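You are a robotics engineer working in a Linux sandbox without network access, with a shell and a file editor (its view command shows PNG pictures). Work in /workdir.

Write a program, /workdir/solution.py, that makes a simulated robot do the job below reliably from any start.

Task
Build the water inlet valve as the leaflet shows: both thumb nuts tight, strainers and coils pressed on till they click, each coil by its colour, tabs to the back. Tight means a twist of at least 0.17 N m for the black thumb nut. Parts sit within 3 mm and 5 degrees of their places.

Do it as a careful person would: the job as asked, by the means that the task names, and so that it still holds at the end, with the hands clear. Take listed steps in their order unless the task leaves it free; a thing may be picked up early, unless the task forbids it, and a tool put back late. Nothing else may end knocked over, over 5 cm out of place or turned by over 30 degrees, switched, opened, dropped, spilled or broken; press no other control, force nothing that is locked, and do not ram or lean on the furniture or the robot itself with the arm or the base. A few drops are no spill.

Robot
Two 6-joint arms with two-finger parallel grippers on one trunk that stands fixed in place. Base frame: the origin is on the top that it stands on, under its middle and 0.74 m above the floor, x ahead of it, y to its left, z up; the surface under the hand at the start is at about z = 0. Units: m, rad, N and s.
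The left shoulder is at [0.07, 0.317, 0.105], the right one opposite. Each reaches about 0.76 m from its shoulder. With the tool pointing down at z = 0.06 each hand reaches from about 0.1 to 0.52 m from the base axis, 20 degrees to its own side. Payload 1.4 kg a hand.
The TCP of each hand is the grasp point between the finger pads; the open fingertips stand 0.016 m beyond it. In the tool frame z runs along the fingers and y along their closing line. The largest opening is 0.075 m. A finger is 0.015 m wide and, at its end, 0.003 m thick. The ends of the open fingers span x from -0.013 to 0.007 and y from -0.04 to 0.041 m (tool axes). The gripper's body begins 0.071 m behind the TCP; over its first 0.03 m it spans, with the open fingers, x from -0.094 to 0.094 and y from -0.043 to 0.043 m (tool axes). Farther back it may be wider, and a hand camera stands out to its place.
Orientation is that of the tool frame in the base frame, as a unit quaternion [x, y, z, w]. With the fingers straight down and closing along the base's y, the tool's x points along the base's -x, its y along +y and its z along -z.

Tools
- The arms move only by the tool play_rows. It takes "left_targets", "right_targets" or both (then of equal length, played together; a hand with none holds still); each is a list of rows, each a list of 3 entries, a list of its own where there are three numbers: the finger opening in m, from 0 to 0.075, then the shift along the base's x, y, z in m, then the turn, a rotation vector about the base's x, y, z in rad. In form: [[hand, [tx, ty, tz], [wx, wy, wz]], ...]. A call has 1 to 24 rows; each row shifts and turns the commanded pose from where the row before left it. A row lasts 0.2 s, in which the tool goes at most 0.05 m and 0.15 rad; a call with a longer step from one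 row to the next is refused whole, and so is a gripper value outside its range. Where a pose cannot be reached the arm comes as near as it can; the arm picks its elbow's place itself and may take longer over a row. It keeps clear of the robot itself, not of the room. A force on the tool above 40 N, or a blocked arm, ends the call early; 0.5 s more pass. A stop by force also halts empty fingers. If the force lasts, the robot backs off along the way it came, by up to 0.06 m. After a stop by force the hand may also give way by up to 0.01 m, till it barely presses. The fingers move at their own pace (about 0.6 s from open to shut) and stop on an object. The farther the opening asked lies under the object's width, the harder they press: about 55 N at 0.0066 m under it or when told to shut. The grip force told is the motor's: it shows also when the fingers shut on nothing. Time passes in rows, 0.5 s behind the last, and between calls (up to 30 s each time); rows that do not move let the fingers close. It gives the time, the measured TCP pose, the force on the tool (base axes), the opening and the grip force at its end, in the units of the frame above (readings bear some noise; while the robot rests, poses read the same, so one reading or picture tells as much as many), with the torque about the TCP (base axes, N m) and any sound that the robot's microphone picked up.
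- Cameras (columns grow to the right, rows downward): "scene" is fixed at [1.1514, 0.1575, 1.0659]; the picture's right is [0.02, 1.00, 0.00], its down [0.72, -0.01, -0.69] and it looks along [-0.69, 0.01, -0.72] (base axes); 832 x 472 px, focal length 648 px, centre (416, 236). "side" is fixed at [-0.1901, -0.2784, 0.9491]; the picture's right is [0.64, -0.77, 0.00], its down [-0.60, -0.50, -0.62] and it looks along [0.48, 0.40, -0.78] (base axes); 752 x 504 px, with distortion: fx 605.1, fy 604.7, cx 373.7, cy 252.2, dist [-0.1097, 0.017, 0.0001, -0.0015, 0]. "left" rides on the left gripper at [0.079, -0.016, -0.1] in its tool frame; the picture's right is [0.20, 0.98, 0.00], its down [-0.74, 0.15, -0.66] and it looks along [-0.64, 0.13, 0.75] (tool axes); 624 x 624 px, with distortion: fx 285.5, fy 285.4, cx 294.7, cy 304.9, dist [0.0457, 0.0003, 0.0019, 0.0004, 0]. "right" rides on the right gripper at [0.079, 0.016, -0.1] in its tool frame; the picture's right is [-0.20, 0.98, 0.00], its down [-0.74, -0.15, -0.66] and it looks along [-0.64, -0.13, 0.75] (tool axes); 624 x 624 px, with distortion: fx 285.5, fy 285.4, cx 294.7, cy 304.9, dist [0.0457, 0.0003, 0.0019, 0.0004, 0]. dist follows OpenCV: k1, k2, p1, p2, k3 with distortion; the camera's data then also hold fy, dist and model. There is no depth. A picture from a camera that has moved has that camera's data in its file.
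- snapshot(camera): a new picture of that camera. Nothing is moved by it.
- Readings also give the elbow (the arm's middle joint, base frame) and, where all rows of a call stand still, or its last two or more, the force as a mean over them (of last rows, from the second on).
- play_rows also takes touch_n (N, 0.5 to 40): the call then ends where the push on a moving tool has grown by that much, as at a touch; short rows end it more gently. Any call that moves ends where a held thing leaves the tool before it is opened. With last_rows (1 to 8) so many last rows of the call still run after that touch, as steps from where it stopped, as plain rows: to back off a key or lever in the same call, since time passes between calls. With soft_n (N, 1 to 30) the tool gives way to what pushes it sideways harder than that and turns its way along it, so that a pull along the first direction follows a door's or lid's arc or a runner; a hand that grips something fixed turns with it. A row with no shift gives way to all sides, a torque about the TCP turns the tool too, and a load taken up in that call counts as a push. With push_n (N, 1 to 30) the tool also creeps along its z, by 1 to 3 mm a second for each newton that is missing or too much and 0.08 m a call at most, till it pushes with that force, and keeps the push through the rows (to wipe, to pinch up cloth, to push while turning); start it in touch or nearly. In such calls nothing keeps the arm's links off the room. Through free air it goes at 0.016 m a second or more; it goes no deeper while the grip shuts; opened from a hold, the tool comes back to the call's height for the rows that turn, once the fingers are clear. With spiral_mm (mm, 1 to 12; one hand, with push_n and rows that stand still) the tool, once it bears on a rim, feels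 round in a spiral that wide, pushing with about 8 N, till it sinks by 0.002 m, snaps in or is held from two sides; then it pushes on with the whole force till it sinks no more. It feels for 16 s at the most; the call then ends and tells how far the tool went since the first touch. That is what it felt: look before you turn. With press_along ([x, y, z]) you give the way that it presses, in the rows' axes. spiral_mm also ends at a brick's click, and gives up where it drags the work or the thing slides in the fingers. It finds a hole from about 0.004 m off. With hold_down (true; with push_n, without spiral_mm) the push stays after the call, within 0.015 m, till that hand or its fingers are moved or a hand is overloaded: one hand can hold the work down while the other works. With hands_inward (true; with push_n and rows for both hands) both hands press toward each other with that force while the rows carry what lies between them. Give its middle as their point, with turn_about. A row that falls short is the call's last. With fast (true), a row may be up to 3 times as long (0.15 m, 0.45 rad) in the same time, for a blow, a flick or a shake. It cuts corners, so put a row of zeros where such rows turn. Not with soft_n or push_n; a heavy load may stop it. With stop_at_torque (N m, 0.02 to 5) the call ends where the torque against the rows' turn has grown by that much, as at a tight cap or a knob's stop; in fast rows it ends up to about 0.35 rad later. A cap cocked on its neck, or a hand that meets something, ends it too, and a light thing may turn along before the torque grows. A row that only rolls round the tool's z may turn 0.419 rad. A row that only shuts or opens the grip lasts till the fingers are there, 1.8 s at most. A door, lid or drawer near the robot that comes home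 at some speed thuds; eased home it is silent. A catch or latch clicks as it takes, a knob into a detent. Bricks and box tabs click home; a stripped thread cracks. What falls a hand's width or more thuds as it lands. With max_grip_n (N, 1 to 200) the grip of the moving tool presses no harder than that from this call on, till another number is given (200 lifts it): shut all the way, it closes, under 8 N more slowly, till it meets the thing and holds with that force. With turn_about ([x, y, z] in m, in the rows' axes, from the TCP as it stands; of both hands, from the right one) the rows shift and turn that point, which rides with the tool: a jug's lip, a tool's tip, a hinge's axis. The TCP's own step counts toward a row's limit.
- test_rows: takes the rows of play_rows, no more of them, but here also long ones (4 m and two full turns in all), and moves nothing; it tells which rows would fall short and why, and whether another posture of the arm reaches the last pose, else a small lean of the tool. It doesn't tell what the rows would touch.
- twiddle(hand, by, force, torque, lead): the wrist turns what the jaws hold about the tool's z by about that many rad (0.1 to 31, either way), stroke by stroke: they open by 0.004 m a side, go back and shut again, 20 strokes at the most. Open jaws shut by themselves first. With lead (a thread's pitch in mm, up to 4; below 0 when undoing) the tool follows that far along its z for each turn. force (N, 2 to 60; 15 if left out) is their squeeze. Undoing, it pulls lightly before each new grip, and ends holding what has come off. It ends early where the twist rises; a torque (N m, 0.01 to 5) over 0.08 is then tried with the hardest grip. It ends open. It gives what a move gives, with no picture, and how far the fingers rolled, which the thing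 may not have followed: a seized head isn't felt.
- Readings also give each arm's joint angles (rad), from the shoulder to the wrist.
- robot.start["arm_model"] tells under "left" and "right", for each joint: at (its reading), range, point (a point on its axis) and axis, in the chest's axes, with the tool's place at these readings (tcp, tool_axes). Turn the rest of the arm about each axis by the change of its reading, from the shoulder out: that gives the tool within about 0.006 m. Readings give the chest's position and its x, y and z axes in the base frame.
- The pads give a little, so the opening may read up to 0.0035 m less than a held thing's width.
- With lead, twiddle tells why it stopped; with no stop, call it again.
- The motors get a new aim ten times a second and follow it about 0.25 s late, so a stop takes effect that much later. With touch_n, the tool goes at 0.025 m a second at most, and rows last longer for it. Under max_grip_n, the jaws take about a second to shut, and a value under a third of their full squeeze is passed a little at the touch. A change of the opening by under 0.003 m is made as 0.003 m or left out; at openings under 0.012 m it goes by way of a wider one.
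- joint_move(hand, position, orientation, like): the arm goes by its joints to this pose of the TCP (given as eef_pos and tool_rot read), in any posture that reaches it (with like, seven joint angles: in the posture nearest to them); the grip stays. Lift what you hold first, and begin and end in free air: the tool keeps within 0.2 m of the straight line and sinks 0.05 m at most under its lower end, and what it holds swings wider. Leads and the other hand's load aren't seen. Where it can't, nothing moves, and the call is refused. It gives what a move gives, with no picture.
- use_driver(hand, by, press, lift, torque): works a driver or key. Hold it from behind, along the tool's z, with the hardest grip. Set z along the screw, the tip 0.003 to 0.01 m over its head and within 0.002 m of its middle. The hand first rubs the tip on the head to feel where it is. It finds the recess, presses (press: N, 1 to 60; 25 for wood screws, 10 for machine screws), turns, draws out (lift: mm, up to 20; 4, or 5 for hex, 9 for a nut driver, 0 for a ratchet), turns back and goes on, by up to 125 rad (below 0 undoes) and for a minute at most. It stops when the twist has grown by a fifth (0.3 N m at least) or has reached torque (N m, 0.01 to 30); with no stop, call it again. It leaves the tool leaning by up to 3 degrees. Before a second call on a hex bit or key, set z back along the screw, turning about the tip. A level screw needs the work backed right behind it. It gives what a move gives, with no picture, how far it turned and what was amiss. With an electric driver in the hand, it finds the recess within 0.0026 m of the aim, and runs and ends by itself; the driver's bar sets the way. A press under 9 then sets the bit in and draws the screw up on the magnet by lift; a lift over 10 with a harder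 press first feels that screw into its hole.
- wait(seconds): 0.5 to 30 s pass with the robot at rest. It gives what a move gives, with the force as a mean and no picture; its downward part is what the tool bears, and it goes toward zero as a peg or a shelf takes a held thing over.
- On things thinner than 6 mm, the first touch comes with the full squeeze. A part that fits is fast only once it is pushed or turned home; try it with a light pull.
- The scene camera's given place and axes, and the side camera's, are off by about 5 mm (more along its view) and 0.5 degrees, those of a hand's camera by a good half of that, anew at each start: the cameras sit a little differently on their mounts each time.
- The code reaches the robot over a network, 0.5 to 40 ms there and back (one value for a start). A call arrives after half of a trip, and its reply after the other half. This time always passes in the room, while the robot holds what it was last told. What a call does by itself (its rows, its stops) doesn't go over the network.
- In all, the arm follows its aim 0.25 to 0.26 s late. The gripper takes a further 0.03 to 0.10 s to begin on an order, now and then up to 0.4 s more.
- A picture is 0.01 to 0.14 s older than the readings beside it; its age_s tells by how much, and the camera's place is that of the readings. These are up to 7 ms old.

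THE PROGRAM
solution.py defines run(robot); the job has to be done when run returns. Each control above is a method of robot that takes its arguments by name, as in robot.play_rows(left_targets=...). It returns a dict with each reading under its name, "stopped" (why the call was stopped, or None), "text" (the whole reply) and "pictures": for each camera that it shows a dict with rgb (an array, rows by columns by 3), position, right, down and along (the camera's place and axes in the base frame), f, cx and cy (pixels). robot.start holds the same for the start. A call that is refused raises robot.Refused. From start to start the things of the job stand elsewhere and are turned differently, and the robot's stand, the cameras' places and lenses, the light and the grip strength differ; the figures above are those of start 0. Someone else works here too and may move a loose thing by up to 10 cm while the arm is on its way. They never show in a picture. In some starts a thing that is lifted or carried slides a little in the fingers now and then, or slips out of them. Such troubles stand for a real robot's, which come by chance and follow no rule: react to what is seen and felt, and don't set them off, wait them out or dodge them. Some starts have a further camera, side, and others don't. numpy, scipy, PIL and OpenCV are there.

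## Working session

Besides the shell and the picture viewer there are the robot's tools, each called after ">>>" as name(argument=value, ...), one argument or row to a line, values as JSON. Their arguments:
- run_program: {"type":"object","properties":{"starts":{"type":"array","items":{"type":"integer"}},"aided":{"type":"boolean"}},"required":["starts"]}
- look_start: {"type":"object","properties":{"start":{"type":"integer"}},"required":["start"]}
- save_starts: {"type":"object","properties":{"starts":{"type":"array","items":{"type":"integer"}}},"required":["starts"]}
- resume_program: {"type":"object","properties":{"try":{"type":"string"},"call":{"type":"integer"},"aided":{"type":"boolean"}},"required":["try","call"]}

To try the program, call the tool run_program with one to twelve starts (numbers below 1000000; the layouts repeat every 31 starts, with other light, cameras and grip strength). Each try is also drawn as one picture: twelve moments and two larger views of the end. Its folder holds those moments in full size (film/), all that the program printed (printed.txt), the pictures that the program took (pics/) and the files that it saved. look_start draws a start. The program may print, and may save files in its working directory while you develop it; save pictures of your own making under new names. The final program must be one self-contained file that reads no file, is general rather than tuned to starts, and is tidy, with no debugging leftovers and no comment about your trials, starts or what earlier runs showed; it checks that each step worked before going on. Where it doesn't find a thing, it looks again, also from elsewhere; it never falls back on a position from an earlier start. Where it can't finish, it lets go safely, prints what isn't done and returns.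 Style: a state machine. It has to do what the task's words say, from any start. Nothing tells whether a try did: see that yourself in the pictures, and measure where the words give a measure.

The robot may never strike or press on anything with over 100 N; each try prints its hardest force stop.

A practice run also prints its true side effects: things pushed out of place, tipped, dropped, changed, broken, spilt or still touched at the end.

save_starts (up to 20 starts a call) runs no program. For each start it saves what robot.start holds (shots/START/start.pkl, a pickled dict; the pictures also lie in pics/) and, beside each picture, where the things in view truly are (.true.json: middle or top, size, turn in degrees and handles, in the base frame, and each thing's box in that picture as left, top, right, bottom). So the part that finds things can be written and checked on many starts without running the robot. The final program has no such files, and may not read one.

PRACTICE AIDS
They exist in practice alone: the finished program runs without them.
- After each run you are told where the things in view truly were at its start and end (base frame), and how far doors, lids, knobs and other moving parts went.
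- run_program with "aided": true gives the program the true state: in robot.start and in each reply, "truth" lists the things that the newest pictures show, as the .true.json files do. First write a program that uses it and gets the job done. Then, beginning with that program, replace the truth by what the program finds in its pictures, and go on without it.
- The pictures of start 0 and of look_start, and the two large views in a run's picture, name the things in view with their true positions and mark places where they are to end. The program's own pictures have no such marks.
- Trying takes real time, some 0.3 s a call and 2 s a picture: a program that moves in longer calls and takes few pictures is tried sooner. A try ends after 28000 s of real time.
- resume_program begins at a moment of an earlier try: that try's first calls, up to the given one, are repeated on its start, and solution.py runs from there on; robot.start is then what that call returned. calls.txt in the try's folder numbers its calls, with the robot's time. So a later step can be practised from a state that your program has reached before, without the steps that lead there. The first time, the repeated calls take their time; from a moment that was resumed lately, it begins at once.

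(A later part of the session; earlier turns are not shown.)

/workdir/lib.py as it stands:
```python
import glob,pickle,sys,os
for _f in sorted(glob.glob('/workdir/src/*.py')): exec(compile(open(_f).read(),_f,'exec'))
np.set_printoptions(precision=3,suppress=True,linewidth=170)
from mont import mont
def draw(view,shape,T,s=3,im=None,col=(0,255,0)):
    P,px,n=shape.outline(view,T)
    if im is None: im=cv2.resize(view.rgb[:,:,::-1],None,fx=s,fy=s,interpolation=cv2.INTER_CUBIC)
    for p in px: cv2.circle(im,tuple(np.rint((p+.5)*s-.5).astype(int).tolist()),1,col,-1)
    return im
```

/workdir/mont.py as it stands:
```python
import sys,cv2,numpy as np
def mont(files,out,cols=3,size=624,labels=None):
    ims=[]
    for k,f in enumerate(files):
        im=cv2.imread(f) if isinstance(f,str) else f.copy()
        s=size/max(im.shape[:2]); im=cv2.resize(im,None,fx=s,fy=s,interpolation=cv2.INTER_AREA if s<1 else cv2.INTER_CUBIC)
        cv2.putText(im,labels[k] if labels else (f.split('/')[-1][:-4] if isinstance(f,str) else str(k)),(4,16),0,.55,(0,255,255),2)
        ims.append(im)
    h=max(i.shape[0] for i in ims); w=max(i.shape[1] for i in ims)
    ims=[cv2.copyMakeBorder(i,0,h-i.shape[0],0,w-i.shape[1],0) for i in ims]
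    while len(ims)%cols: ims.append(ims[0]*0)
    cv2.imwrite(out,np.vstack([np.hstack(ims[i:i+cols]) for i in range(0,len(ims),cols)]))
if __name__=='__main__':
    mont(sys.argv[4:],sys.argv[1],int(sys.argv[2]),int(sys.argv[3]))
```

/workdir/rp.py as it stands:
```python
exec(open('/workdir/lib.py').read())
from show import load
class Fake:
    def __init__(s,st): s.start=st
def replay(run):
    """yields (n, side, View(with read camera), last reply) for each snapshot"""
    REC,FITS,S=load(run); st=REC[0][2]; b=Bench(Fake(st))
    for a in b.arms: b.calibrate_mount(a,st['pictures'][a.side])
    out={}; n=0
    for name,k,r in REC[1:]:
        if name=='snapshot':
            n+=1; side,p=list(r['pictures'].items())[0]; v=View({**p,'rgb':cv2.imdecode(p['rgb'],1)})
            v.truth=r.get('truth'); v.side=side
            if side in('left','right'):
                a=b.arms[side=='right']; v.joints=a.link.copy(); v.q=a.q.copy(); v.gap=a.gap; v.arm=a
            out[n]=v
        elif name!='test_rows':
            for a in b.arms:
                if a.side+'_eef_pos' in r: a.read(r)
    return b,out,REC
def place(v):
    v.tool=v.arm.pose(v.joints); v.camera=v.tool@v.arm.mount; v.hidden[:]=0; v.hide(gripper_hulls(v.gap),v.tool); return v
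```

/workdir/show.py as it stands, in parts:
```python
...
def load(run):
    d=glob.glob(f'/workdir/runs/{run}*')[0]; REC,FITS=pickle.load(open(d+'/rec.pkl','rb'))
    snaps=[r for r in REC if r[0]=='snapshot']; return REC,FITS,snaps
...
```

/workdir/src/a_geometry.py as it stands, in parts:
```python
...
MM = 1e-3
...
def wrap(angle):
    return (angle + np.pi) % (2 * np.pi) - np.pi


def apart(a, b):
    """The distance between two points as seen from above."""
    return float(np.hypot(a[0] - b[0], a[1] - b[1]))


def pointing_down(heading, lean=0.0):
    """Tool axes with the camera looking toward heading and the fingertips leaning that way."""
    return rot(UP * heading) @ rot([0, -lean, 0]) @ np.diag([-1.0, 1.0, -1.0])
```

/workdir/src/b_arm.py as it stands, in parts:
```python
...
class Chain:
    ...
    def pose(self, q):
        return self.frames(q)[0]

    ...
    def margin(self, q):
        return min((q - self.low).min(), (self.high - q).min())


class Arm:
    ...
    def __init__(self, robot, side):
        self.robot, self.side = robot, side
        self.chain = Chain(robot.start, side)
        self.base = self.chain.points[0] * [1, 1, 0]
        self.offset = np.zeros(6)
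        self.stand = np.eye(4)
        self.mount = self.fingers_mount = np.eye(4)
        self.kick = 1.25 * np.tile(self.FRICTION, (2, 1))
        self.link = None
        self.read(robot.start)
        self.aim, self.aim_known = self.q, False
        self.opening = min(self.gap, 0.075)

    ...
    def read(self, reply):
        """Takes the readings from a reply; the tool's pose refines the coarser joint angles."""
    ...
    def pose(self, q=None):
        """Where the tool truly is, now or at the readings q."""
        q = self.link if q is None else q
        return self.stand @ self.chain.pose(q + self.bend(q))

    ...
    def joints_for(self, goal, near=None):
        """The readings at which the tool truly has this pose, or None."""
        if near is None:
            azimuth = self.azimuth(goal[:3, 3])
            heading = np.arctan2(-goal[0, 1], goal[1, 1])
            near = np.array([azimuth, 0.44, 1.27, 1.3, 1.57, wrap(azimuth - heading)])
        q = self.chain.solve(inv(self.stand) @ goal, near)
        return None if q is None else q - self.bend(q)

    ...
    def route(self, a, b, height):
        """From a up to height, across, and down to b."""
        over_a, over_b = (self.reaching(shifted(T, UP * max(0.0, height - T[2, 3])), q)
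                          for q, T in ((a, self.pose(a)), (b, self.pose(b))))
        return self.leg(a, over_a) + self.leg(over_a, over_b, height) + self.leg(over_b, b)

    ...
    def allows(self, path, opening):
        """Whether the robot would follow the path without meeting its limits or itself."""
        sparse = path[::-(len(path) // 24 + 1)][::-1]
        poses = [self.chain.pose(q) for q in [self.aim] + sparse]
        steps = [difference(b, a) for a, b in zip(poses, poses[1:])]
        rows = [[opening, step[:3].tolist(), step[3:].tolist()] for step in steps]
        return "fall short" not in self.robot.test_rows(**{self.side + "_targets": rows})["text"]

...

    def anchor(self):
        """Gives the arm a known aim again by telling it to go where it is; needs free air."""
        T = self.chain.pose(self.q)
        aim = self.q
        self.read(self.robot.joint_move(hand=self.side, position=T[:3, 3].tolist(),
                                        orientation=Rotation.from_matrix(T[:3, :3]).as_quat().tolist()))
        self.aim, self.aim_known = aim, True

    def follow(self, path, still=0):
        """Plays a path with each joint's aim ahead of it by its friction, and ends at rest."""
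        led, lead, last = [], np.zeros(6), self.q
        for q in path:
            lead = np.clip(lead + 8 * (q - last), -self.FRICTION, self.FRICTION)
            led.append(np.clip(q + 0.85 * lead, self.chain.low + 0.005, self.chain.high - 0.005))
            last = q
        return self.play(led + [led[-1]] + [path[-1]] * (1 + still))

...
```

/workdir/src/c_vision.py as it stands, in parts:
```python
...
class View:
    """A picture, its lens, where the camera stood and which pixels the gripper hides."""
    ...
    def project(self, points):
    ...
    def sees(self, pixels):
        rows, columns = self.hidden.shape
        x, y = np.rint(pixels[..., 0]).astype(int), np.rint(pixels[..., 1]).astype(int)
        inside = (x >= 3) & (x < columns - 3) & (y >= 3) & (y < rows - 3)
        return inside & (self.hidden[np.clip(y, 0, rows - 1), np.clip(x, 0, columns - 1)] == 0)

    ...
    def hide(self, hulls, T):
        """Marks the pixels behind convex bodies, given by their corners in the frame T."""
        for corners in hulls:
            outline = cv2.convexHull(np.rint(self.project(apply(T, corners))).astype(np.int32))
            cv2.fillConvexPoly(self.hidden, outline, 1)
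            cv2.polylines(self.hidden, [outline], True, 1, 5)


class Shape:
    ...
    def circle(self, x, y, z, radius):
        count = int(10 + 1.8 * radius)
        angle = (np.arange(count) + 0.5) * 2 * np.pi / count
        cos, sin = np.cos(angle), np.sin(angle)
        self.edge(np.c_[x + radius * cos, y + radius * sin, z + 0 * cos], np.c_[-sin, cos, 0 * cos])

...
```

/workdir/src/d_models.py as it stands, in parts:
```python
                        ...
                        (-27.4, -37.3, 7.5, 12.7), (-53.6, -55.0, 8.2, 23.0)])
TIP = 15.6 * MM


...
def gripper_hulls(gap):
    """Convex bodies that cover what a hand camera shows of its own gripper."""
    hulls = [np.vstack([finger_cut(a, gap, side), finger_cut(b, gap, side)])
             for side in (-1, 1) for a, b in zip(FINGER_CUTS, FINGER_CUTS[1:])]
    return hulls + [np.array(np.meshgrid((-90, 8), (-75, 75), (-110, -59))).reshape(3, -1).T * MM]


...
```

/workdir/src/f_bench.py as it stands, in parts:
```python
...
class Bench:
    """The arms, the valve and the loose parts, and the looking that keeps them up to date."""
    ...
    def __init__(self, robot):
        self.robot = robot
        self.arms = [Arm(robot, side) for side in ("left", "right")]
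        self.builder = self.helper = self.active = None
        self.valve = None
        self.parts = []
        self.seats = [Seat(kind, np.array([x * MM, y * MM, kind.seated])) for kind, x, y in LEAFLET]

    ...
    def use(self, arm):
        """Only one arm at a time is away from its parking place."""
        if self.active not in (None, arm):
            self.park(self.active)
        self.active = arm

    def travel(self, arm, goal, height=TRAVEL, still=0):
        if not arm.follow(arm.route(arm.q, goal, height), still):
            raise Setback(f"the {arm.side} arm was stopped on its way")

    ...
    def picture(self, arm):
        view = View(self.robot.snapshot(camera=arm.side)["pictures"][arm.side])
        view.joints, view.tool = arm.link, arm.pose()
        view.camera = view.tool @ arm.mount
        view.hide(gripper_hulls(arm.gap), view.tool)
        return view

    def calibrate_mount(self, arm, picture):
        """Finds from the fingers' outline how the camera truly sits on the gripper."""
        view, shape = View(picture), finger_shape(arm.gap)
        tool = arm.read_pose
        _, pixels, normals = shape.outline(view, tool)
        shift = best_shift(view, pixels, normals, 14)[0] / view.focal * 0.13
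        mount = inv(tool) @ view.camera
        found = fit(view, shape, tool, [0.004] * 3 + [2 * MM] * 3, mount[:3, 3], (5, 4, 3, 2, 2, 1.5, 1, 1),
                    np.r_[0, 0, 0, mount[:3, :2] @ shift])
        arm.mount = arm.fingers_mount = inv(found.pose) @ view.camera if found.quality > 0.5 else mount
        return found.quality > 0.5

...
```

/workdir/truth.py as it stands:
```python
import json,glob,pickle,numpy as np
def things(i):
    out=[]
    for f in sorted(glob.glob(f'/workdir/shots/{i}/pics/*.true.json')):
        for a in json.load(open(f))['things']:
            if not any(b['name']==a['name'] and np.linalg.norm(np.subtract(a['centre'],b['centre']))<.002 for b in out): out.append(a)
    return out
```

```bash
cd /workdir; cat > t29.py <<'E'
exec(open('/workdir/lib.py').read())
from truth import things
import collections
rows=[]; cnt=collections.Counter()
for i in range(31):
    T=things(i); c=collections.Counter(a['name'] for a in T)
    for a in T:
        if 'tray' in a['name'] or 'valve' in a['name']: continue
        p=np.array(a['centre']); base=np.array([.06,.3*np.sign(p[1]+1e-9)]); d=p[:2]-base
        rows.append((np.hypot(*d),np.arctan2(d[1],d[0])*np.sign(base[1]),a['name'],i,p))
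    v=[a for a in T if a['name']=='valve body'][0]
    print(i,len(T),v['centre'][:2],int(v['yaw']),[(a['name'][:4],a['centre'][:2]) for a in T if 'tray' in a['name']],end=' | ' if i%2==0 else '\n')
rows.sort(key=lambda r:r[0]); print()
for r in rows[:12]+rows[-6:]: print('%.3f %.2f'%r[:2],*r[2:])
print(min(r[1] for r in rows),max(r[1] for r in rows))
E
python t29.py
```

```text
0 16 [0.334, 0.183] -162 [('seal', [0.334, 0.46])] | 1 16 [0.25, 0.189] -158 []
2 16 [0.261, -0.078] 34 [('coil', [0.284, -0.35])] | 3 16 [0.323, 0.203] -145 [('seal', [0.334, 0.46])]
4 16 [0.271, 0.192] 5 [('seal', [0.334, 0.46])] | 5 16 [0.253, 0.169] -21 [('seal', [0.334, 0.46])]
6 16 [0.303, 0.199] -7 [('seal', [0.334, 0.46])] | 7 16 [0.262, 0.178] 43 [('coil', [0.334, -0.1])]
8 16 [0.251, -0.08] -149 [('coil', [0.278, -0.346])] | 9 16 [0.232, -0.053] 178 [('coil', [0.284, -0.35])]
10 16 [0.339, 0.162] 22 [('seal', [0.334, 0.46])] | 11 16 [0.241, 0.197] 24 [('coil', [0.334, -0.1])]
12 16 [0.317, 0.175] 16 [('seal', [0.334, 0.46])] | 13 16 [0.318, 0.178] 17 [('coil', [0.334, -0.1])]
14 16 [0.304, 0.185] 29 [('coil', [0.334, -0.1])] | 15 16 [0.239, -0.077] -23 [('coil', [0.284, -0.35])]
16 16 [0.252, 0.184] 150 [('coil', [0.334, -0.1])] | 17 16 [0.224, -0.076] -136 [('coil', [0.284, -0.35])]
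18 16 [0.339, 0.195] -32 [('seal', [0.334, 0.46])] | 19 16 [0.271, -0.047] -178 [('seal', [0.334, 0.26])]
20 16 [0.336, 0.192] -39 [('seal', [0.334, 0.46])] | 21 16 [0.3, 0.211] 3 [('coil', [0.334, -0.1])]
22 16 [0.337, 0.205] 27 [] | 23 16 [0.29, -0.073] -26 [('coil', [0.334, -0.35])]
24 16 [0.302, 0.181] -171 [('coil', [0.334, -0.1])] | 25 16 [0.324, 0.231] -3 [('coil', [0.334, -0.1])]
26 16 [0.237, -0.044] -159 [('coil', [0.284, -0.35])] | 27 16 [0.29, -0.14] -152 [('coil', [0.334, -0.4])]
28 16 [0.288, 0.21] 176 [] | 29 16 [0.331, 0.211] -8 [('seal', [0.334, 0.46])]
30 16 [0.275, 0.199] -164 [('seal', [0.334, 0.46])] | 
0.087 0.79 diaphragm 9 [0.121 0.362 0.007]
0.095 0.76 diaphragm 26 [0.129 0.366 0.007]
0.102 -0.89 diaphragm 23 [0.124 0.221 0.007]
0.116 0.51 diaphragm 2 [0.161 0.357 0.007]
0.118 0.13 diaphragm 19 [0.177 0.315 0.007]
0.119 -0.34 diaphragm 17 [0.172 0.261 0.011]
0.121 -0.91 diaphragm 26 [0.134 0.204 0.007]
0.124 -1.16 diaphragm 9 [0.109 0.186 0.007]
0.127 0.63 diaphragm 8 [0.163 0.375 0.007]
0.130 1.02 diaphragm 25 [0.128 0.411 0.007]
0.134 0.84 red coil 2 [ 0.149 -0.4    0.02 ]
0.139 -1.92 diaphragm 15 [0.013 0.169 0.007]
0.445 -0.62 black thumb nut 24 [ 0.421 -0.04   0.011]
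0.445 -0.62 black thumb nut 25 [ 0.421 -0.04   0.011]
0.445 -0.62 black thumb nut 28 [ 0.421 -0.04   0.011]
0.445 -0.62 black thumb nut 29 [ 0.421 -0.04   0.011]
0.445 -0.62 black thumb nut 30 [ 0.421 -0.04   0.011]
0.446 -0.64 black thumb nut 20 [ 0.417 -0.033  0.011]
-1.91527024203318 1.5518112662960561
```

```bash
cd /workdir; python show.py 012_start23 1,2,3,6,7,8 0.8 - x
```

```text
(no output)
```

View /workdir/v/s.png

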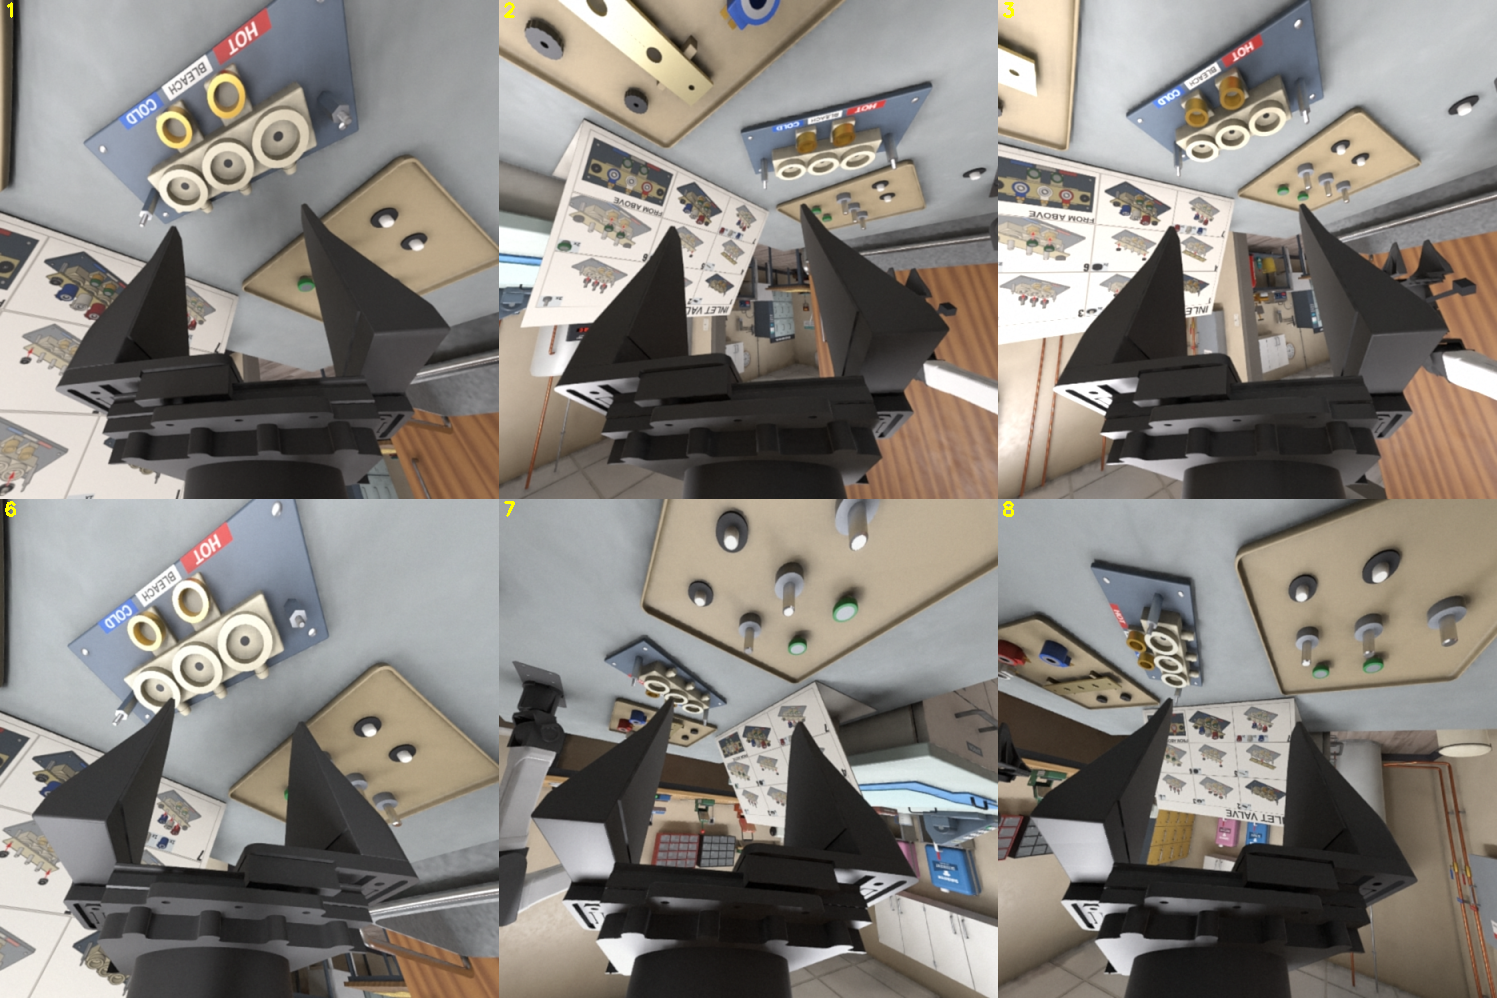

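```bash
cd /workdir; cat > t30.py <<'E'
exec(open('/workdir/rp.py').read())
st=pickle.load(open('/workdir/shots/0/start.pkl','rb')); b=Bench(Fake(st))
for a in b.arms: b.calibrate_mount(a,st['pictures'][a.side])
X,Y=np.meshgrid(np.arange(-.06,.5,.005),np.arange(-.78,.78,.005),indexing='ij'); P=np.stack([X,Y,0*X+.015],-1)
def cover(pattern):
    N=np.zeros(X.shape)
    for arm in b.arms:
        s=np.sign(arm.base[1])
        for az,r,z,turn,lean in pattern:
            az*=s; T=pose(pointing_down(az+s*turn,lean),arm.base+[r*np.cos(az),r*np.sin(az),z]); q=arm.joints_for(T)
            if s>0: print(az,r,z,turn,lean,None if q is None else round(arm.chain.margin(q),2),T[:3,3],q)
            v=View(st['pictures'][arm.side]); v.camera=T@arm.mount; v.hide(gripper_hulls(.075),T)
            ok=np.ones(X.shape,bool)
            for d in ([.022,0,0],[-.022,0,0],[0,.022,0],[0,-.022,0]): ok&=v.sees(v.project(P+d))
            ray=P-v.camera[:3,3]; ok&=(np.linalg.norm(ray,axis=-1)<.40)&(np.hypot(ray[...,0],ray[...,1])<1.2*-ray[...,2])&(ray@v.camera[:3,2]>0)
            N+=ok
    im=np.array([[0,0,160],[0,200,200],[0,160,0],[0,220,0],[150,255,150]],np.uint8)[np.minimum(N,4).astype(int)]
    im=cv2.resize(im,None,fx=3,fy=3,interpolation=0)
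    from truth import things
    for i in range(31):
        for a in things(i):
            if 'tray' not in a['name']: cv2.circle(im,(int((a['centre'][1]+.78)*600),int((a['centre'][0]+.06)*600)),2,(255,0,0) if 'valve' in a['name'] else (0,0,0),-1)
    return im
A=[(az,.19,.17,0,-.1) for az in(1.6,.9,.2,-.5,-1.2,-1.8)]+[(az,.33,.17,0,.25) for az in(-.9,-.35,.2,.75,1.3)]
B=[(az,.27,.17,-1.4,.0) for az in np.arange(1.9,-1.7,-.38)]
C=[(az,.2,.19,0,-.15) for az in(1.5,.7,-.1,-.9,-1.7)]+[(az,.32,.19,0,.28) for az in(-1.0,-.4,.2,.8,1.4)]
cv2.imwrite('v/s.png',np.vstack([cover(p) for p in(A,B,C)]))
E
python t30.py
```

```text
1.6 0.19 0.17 0 -0.1 -1.34 [0.054 0.49  0.17 ] [ 1.541 -1.378  1.556  2.871  1.571 -3.142]
0.9 0.19 0.17 0 -0.1 -0.04 [0.178 0.449 0.17 ] [-0.9   -0.05   1.708  1.574  1.571  0.   ]
0.2 0.19 0.17 0 -0.1 -0.04 [0.246 0.338 0.17 ] [-0.2   -0.05   1.707  1.574  1.571  0.   ]
-0.5 0.19 0.17 0 -0.1 -0.04 [0.227 0.209 0.17 ] [ 0.5   -0.05   1.707  1.574  1.571  0.   ]
-1.2 0.19 0.17 0 -0.1 -0.04 [0.129 0.123 0.17 ] [ 1.2   -0.05   1.708  1.574  1.571  0.   ]
-1.8 0.19 0.17 0 -0.1 -1.9 [0.017 0.115 0.17 ] [-4.483 -0.05   1.707  1.574  1.571  0.   ]
-0.9 0.33 0.17 0 0.25 0.26 [0.265 0.042 0.17 ] [0.9   0.165 1.437 1.273 1.571 0.   ]
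-0.35 0.33 0.17 0 0.25 0.26 [0.37  0.187 0.17 ] [0.35  0.165 1.437 1.273 1.571 0.   ]
0.2 0.33 0.17 0 0.25 0.26 [0.383 0.366 0.17 ] [-0.2    0.165  1.437  1.273  1.571  0.   ]
0.75 0.33 0.17 0 0.25 0.26 [0.301 0.525 0.17 ] [-0.75   0.165  1.437  1.273  1.571  0.   ]
1.3 0.33 0.17 0 0.25 0.26 [0.148 0.618 0.17 ] [-1.3    0.165  1.437  1.273  1.571  0.   ]
1.9 0.27 0.17 -1.4 0.0 -2.98 [-0.027  0.556  0.17 ] [4.538 0.039 1.594 1.496 1.571 5.038]
1.52 0.27 0.17 -1.4 0.0 -1.54 [0.074 0.57  0.17 ] [ 1.776 -1.343  1.424  3.072  1.57   1.896]
1.1400000000000001 0.27 0.17 -1.4 0.0 0.04 [0.173 0.545 0.17 ] [-0.985  0.039  1.594  1.496  1.571 -1.245]
0.7600000000000002 0.27 0.17 -1.4 0.0 0.04 [0.256 0.486 0.17 ] [-0.605  0.039  1.594  1.496  1.571 -1.245]
0.38000000000000034 0.27 0.17 -1.4 0.0 0.04 [0.311 0.4   0.17 ] [-0.225  0.039  1.594  1.496  1.571 -1.245]
4.440892098500626e-16 0.27 0.17 -1.4 0.0 0.04 [0.33 0.3  0.17] [ 0.155  0.039  1.594  1.496  1.571 -1.245]
-0.37999999999999945 0.27 0.17 -1.4 0.0 -2.98 [0.311 0.2   0.17 ] [0.535 0.039 1.594 1.496 1.571 5.038]
-0.7599999999999993 0.27 0.17 -1.4 0.0 -2.98 [0.256 0.114 0.17 ] [0.915 0.039 1.594 1.496 1.571 5.038]
-1.1399999999999992 0.27 0.17 -1.4 0.0 -2.98 [0.173 0.055 0.17 ] [1.295 0.039 1.594 1.496 1.571 5.038]
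-1.5199999999999991 0.27 0.17 -1.4 0.0 -1.54 [0.074 0.03  0.17 ] [-1.467 -1.343  1.424  3.072  1.57   1.896]
1.5 0.2 0.19 0 -0.15 -0.15 [0.074 0.499 0.19 ] [-1.5    0.042  1.549  1.691  1.571  0.   ]
0.7 0.2 0.19 0 -0.15 -0.15 [0.213 0.429 0.19 ] [-0.7    0.042  1.549  1.691  1.571  0.   ]
-0.1 0.2 0.19 0 -0.15 -0.15 [0.259 0.28  0.19 ] [0.1   0.042 1.549 1.691 1.571 0.   ]
-0.9 0.2 0.19 0 -0.15 -0.15 [0.184 0.143 0.19 ] [0.9   0.042 1.549 1.691 1.571 0.   ]
-1.7 0.2 0.19 0 -0.15 -2.0 [0.034 0.102 0.19 ] [-4.583  0.042  1.549  1.691  1.571  0.   ]
-1.0 0.32 0.19 0 0.28 0.22 [0.233 0.031 0.19 ] [1.    0.115 1.416 1.313 1.571 0.   ]
-0.4 0.32 0.19 0 0.28 0.22 [0.355 0.175 0.19 ] [0.4   0.115 1.417 1.313 1.571 0.   ]
0.2 0.32 0.19 0 0.28 0.22 [0.374 0.364 0.19 ] [-0.2    0.115  1.416  1.314  1.571  0.   ]
0.8 0.32 0.19 0 0.28 0.22 [0.283 0.53  0.19 ] [-0.8    0.115  1.416  1.314  1.571  0.   ]
1.4 0.32 0.19 0 0.28 0.22 [0.114 0.615 0.19 ] [-1.4    0.115  1.416  1.313  1.571  0.   ]
```

View /workdir/v/s.png

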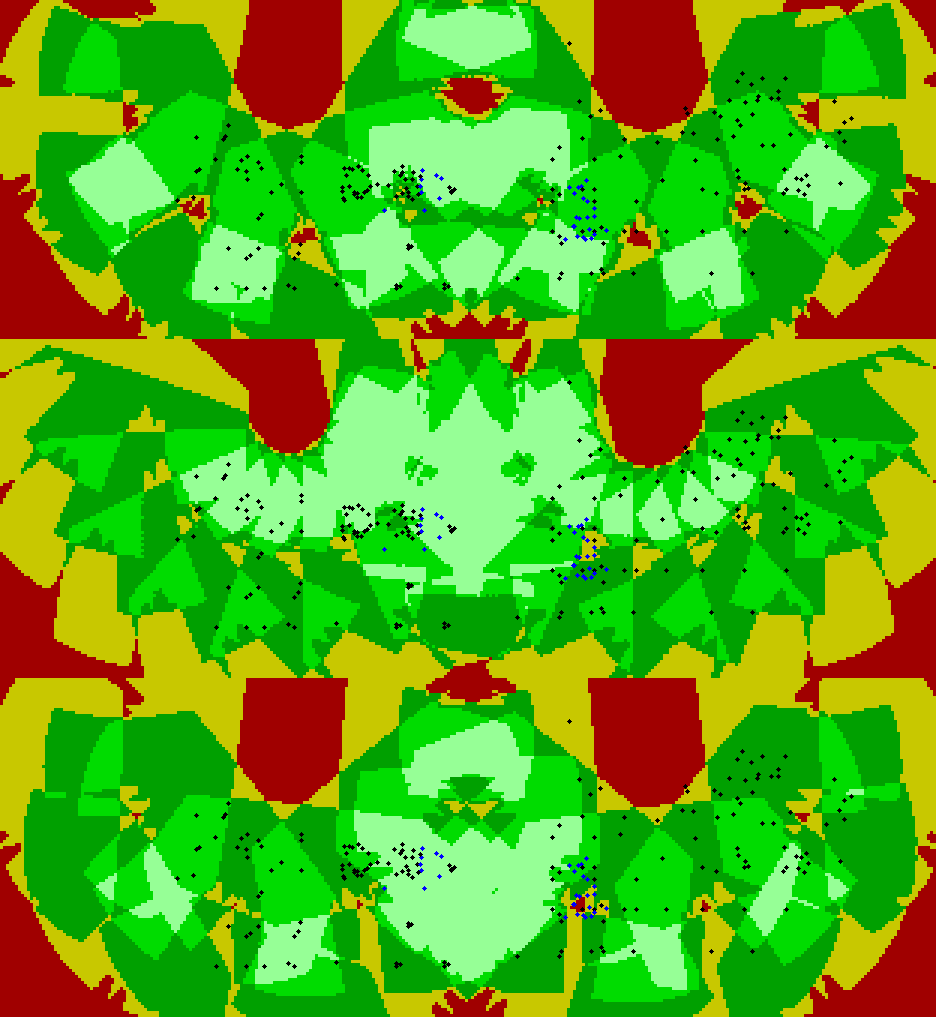

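```bash
cd /workdir; python - <<'E'
s=open('src/b_arm.py').read()
s=s.replace('''            near = np.array([azimuth, 0.44, 1.27, 1.3, 1.57, wrap(azimuth - heading)])
''','''            first, last = np.sign(self.chain.axes[[0, 5], 2])
            near = np.array([first * azimuth, 0.44, 1.27, 1.3, 1.57, last * wrap(heading - azimuth)])
''')
old=s[s.index('    def anchor'):s.index('    def follow')]
s=s.replace(old,'''    def anchor(self):
        """Makes the arm's aim known again by telling it to go where it is; needs free air."""
        q, T = self.q, self.chain.pose(self.q)
        try:
            self.read(self.robot.joint_move(hand=self.side, position=T[:3, 3].tolist(),
                                            orientation=Rotation.from_matrix(T[:3, :3]).as_quat().tolist(),
                                            like=np.insert(q, 2, 0.0).tolist()))
            self.aim = q
        except self.robot.Refused:
            pass

''')
s=s.replace("self.aim, self.aim_known = self.q, False","self.aim = self.q")
open('src/b_arm.py','w').write(s)
s=open('src/f_bench.py').read()
s=s.replace('''    def travel(self, arm, goal, height=TRAVEL, still=0):
''','''    def travel(self, arm, goal, height=TRAVEL, still=0):
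        arm.anchor()
''')
s=s.replace('''    def calibrate_mount(''','''    def viewpoints(self, arm, spots):
        """A few arm postures, others each time, from which the camera shows all the spots."""
        probe = View(self.robot.start["pictures"][arm.side])
        probe.camera = arm.mount
        probe.hide(gripper_hulls(OPEN), np.eye(4))
        around = spots + 0.022 * np.array([[1, 0, 0], [-1, 0, 0], [0, 1, 0], [0, -1, 0]])[:, None]
        options = []
        for azimuth in np.arange(-1.6, 1.6, 0.16) + self.chance.uniform(0, 0.16):
            for radius, height, lean in ((0.19, 0.15, -0.1), (0.25, 0.18, 0.02), (0.33, 0.18, 0.2)):
                for turn in (-1.3, -0.65, 0, 0.65, 1.3):
                    position = arm.base + [radius * np.cos(azimuth), radius * np.sin(azimuth), height]
                    tool = pose(pointing_down(azimuth + turn, lean), position)
                    q = arm.joints_for(tool) if apart(position, (0, 0)) > 0.19 else None
                    if q is not None and arm.chain.margin(q) > 0.05:
                        probe.camera = tool @ arm.mount
                        rays = spots - probe.camera[:3, 3]
                        steep = np.hypot(rays[:, 0], rays[:, 1]) < -1.15 * rays[:, 2]
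                        options.append((azimuth, q, steep & probe.sees(probe.project(around)).all(0)))
        chosen, unseen = [], np.ones(len(spots), bool)
        while options:
            azimuth, q, shown = options.pop(np.argmax([(shown & unseen).sum() for _, _, shown in options]))
            if (shown & unseen).sum() <= len(spots) / 500:
                break
            if arm.allows(arm.route(arm.q, q, self.TRAVEL), OPEN):
                chosen.append((azimuth, q))
                unseen &= ~shown
        return [q for _, q in sorted(chosen, key=lambda entry: entry[0] * -np.sign(arm.base[1]))]

    def survey(self, around=None, radius=0.14):
        """Pictures of all that the arms can reach, or of the ground near one point."""
        spots = np.mgrid[0:0.461:0.02, -0.75:0.751:0.02, 0.015:1].reshape(3, -1).T
        if around is not None:
            spots = spots[np.linalg.norm(spots[:, :2] - around[:2], axis=1) < radius]
        distances = np.array([np.linalg.norm(spots - arm.base, axis=1) for arm in self.arms])
        views = []
        for arm, distance in zip(self.arms, distances):
            own = spots[(distance == distances.min(0)) & (distance > 0.075) & (distance < 0.47)]
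            if len(own):
                self.use(arm)
                arm.opening = OPEN
                for q in self.viewpoints(arm, own):
                    self.travel(arm, q, still=3)
                    views.append(self.picture(arm))
        return views

    def calibrate_mount(''')
s=s.replace('''        self.valve = None
''','''        self.chance = np.random.default_rng(0)
        self.valve = None
''',1)
s=s.replace("view.joints, view.tool = arm.link, arm.pose()","view.arm, view.joints, view.tool = arm, arm.link, arm.pose()")
open('src/f_bench.py','w').write(s)
s=open('src/d_models.py').read()
s=s.replace("TIP = 15.6 * MM\n","TIP, OPEN = 15.6 * MM, 75 * MM\n")
open('src/d_models.py','w').write(s)
E
cat > t30.py <<'E'
exec(open('/workdir/rp.py').read())
import time
st=pickle.load(open('/workdir/shots/0/start.pkl','rb')); b=Bench(Fake(st))
for a in b.arms: b.calibrate_mount(a,st['pictures'][a.side]); a.allows=lambda *k:True
spots = np.mgrid[0:0.461:0.02, -0.75:0.751:0.02, 0.015:1].reshape(3, -1).T
D=np.array([np.linalg.norm(spots - arm.base, axis=1) for arm in b.arms])
for a,d in zip(b.arms,D):
    own = spots[(d == D.min(0)) & (d > 0.075) & (d < 0.47)]; t=time.time()
    Q=b.viewpoints(a,own); print(len(own),len(Q),time.time()-t)
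    for q in Q: print(a.pose(q)[:3,3],q)
E
python t30.py
```

```text
801 12 0.42592287063598633
[0.065 0.49  0.15 ] [-1.267 -0.207  1.923  1.468  1.657 -1.023]
[0.173 0.61  0.18 ] [-1.222  0.224  1.322  1.379  1.571  0.   ]
[0.221 0.588 0.18 ] [-1.08   0.228  1.315  1.42   1.688  0.623]
[0.221 0.588 0.18 ] [-1.062  0.224  1.322  1.379  1.571  0.   ]
[0.2   0.428 0.15 ] [-1.017 -0.207  1.923  1.468  1.485  1.023]
[0.219 0.404 0.15 ] [-0.307 -0.207  1.923  1.468  1.657 -1.023]
[0.388 0.334 0.18 ] [-0.102  0.224  1.322  1.379  1.571  0.   ]
[0.245 0.259 0.15 ] [ 0.493 -0.207  1.923  1.468  1.657 -1.023]
[0.237 0.23  0.15 ] [ 0.653 -0.207  1.923  1.468  1.657 -1.023]
[0.206 0.178 0.15 ] [ 0.973 -0.207  1.923  1.468  1.657 -1.023]
[0.313 0.088 0.18 ] [ 0.716  0.228  1.315  1.42   1.453 -0.622]
[0.16  0.138 0.15 ] [ 1.293 -0.207  1.923  1.468  1.657 -1.023]
801 9 0.3889739513397217
[ 0.063 -0.49   0.15 ] [-1.282 -0.207  1.923  1.467  1.657 -1.023]
[ 0.168 -0.612  0.18 ] [-1.237  0.224  1.322  1.379  1.571 -0.   ]
[ 0.15  -0.467  0.15 ] [-0.802 -0.207  1.923  1.467  1.657 -1.023]
[ 0.333 -0.485  0.18 ] [-0.579  0.228  1.315  1.42   1.453 -0.622]
[ 0.232 -0.38   0.15 ] [-0.712 -0.207  1.924  1.468  1.485  1.023]
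[ 0.383 -0.233  0.18 ] [ 0.203  0.224  1.322  1.379  1.571 -0.   ]
[ 0.246 -0.262  0.15 ] [ 0.478 -0.207  1.923  1.467  1.657 -1.023]
[ 0.225 -0.205  0.15 ] [ 0.798 -0.207  1.923  1.467  1.657 -1.023]
[ 0.162 -0.14   0.15 ] [ 1.278 -0.207  1.923  1.467  1.657 -1.023]
```

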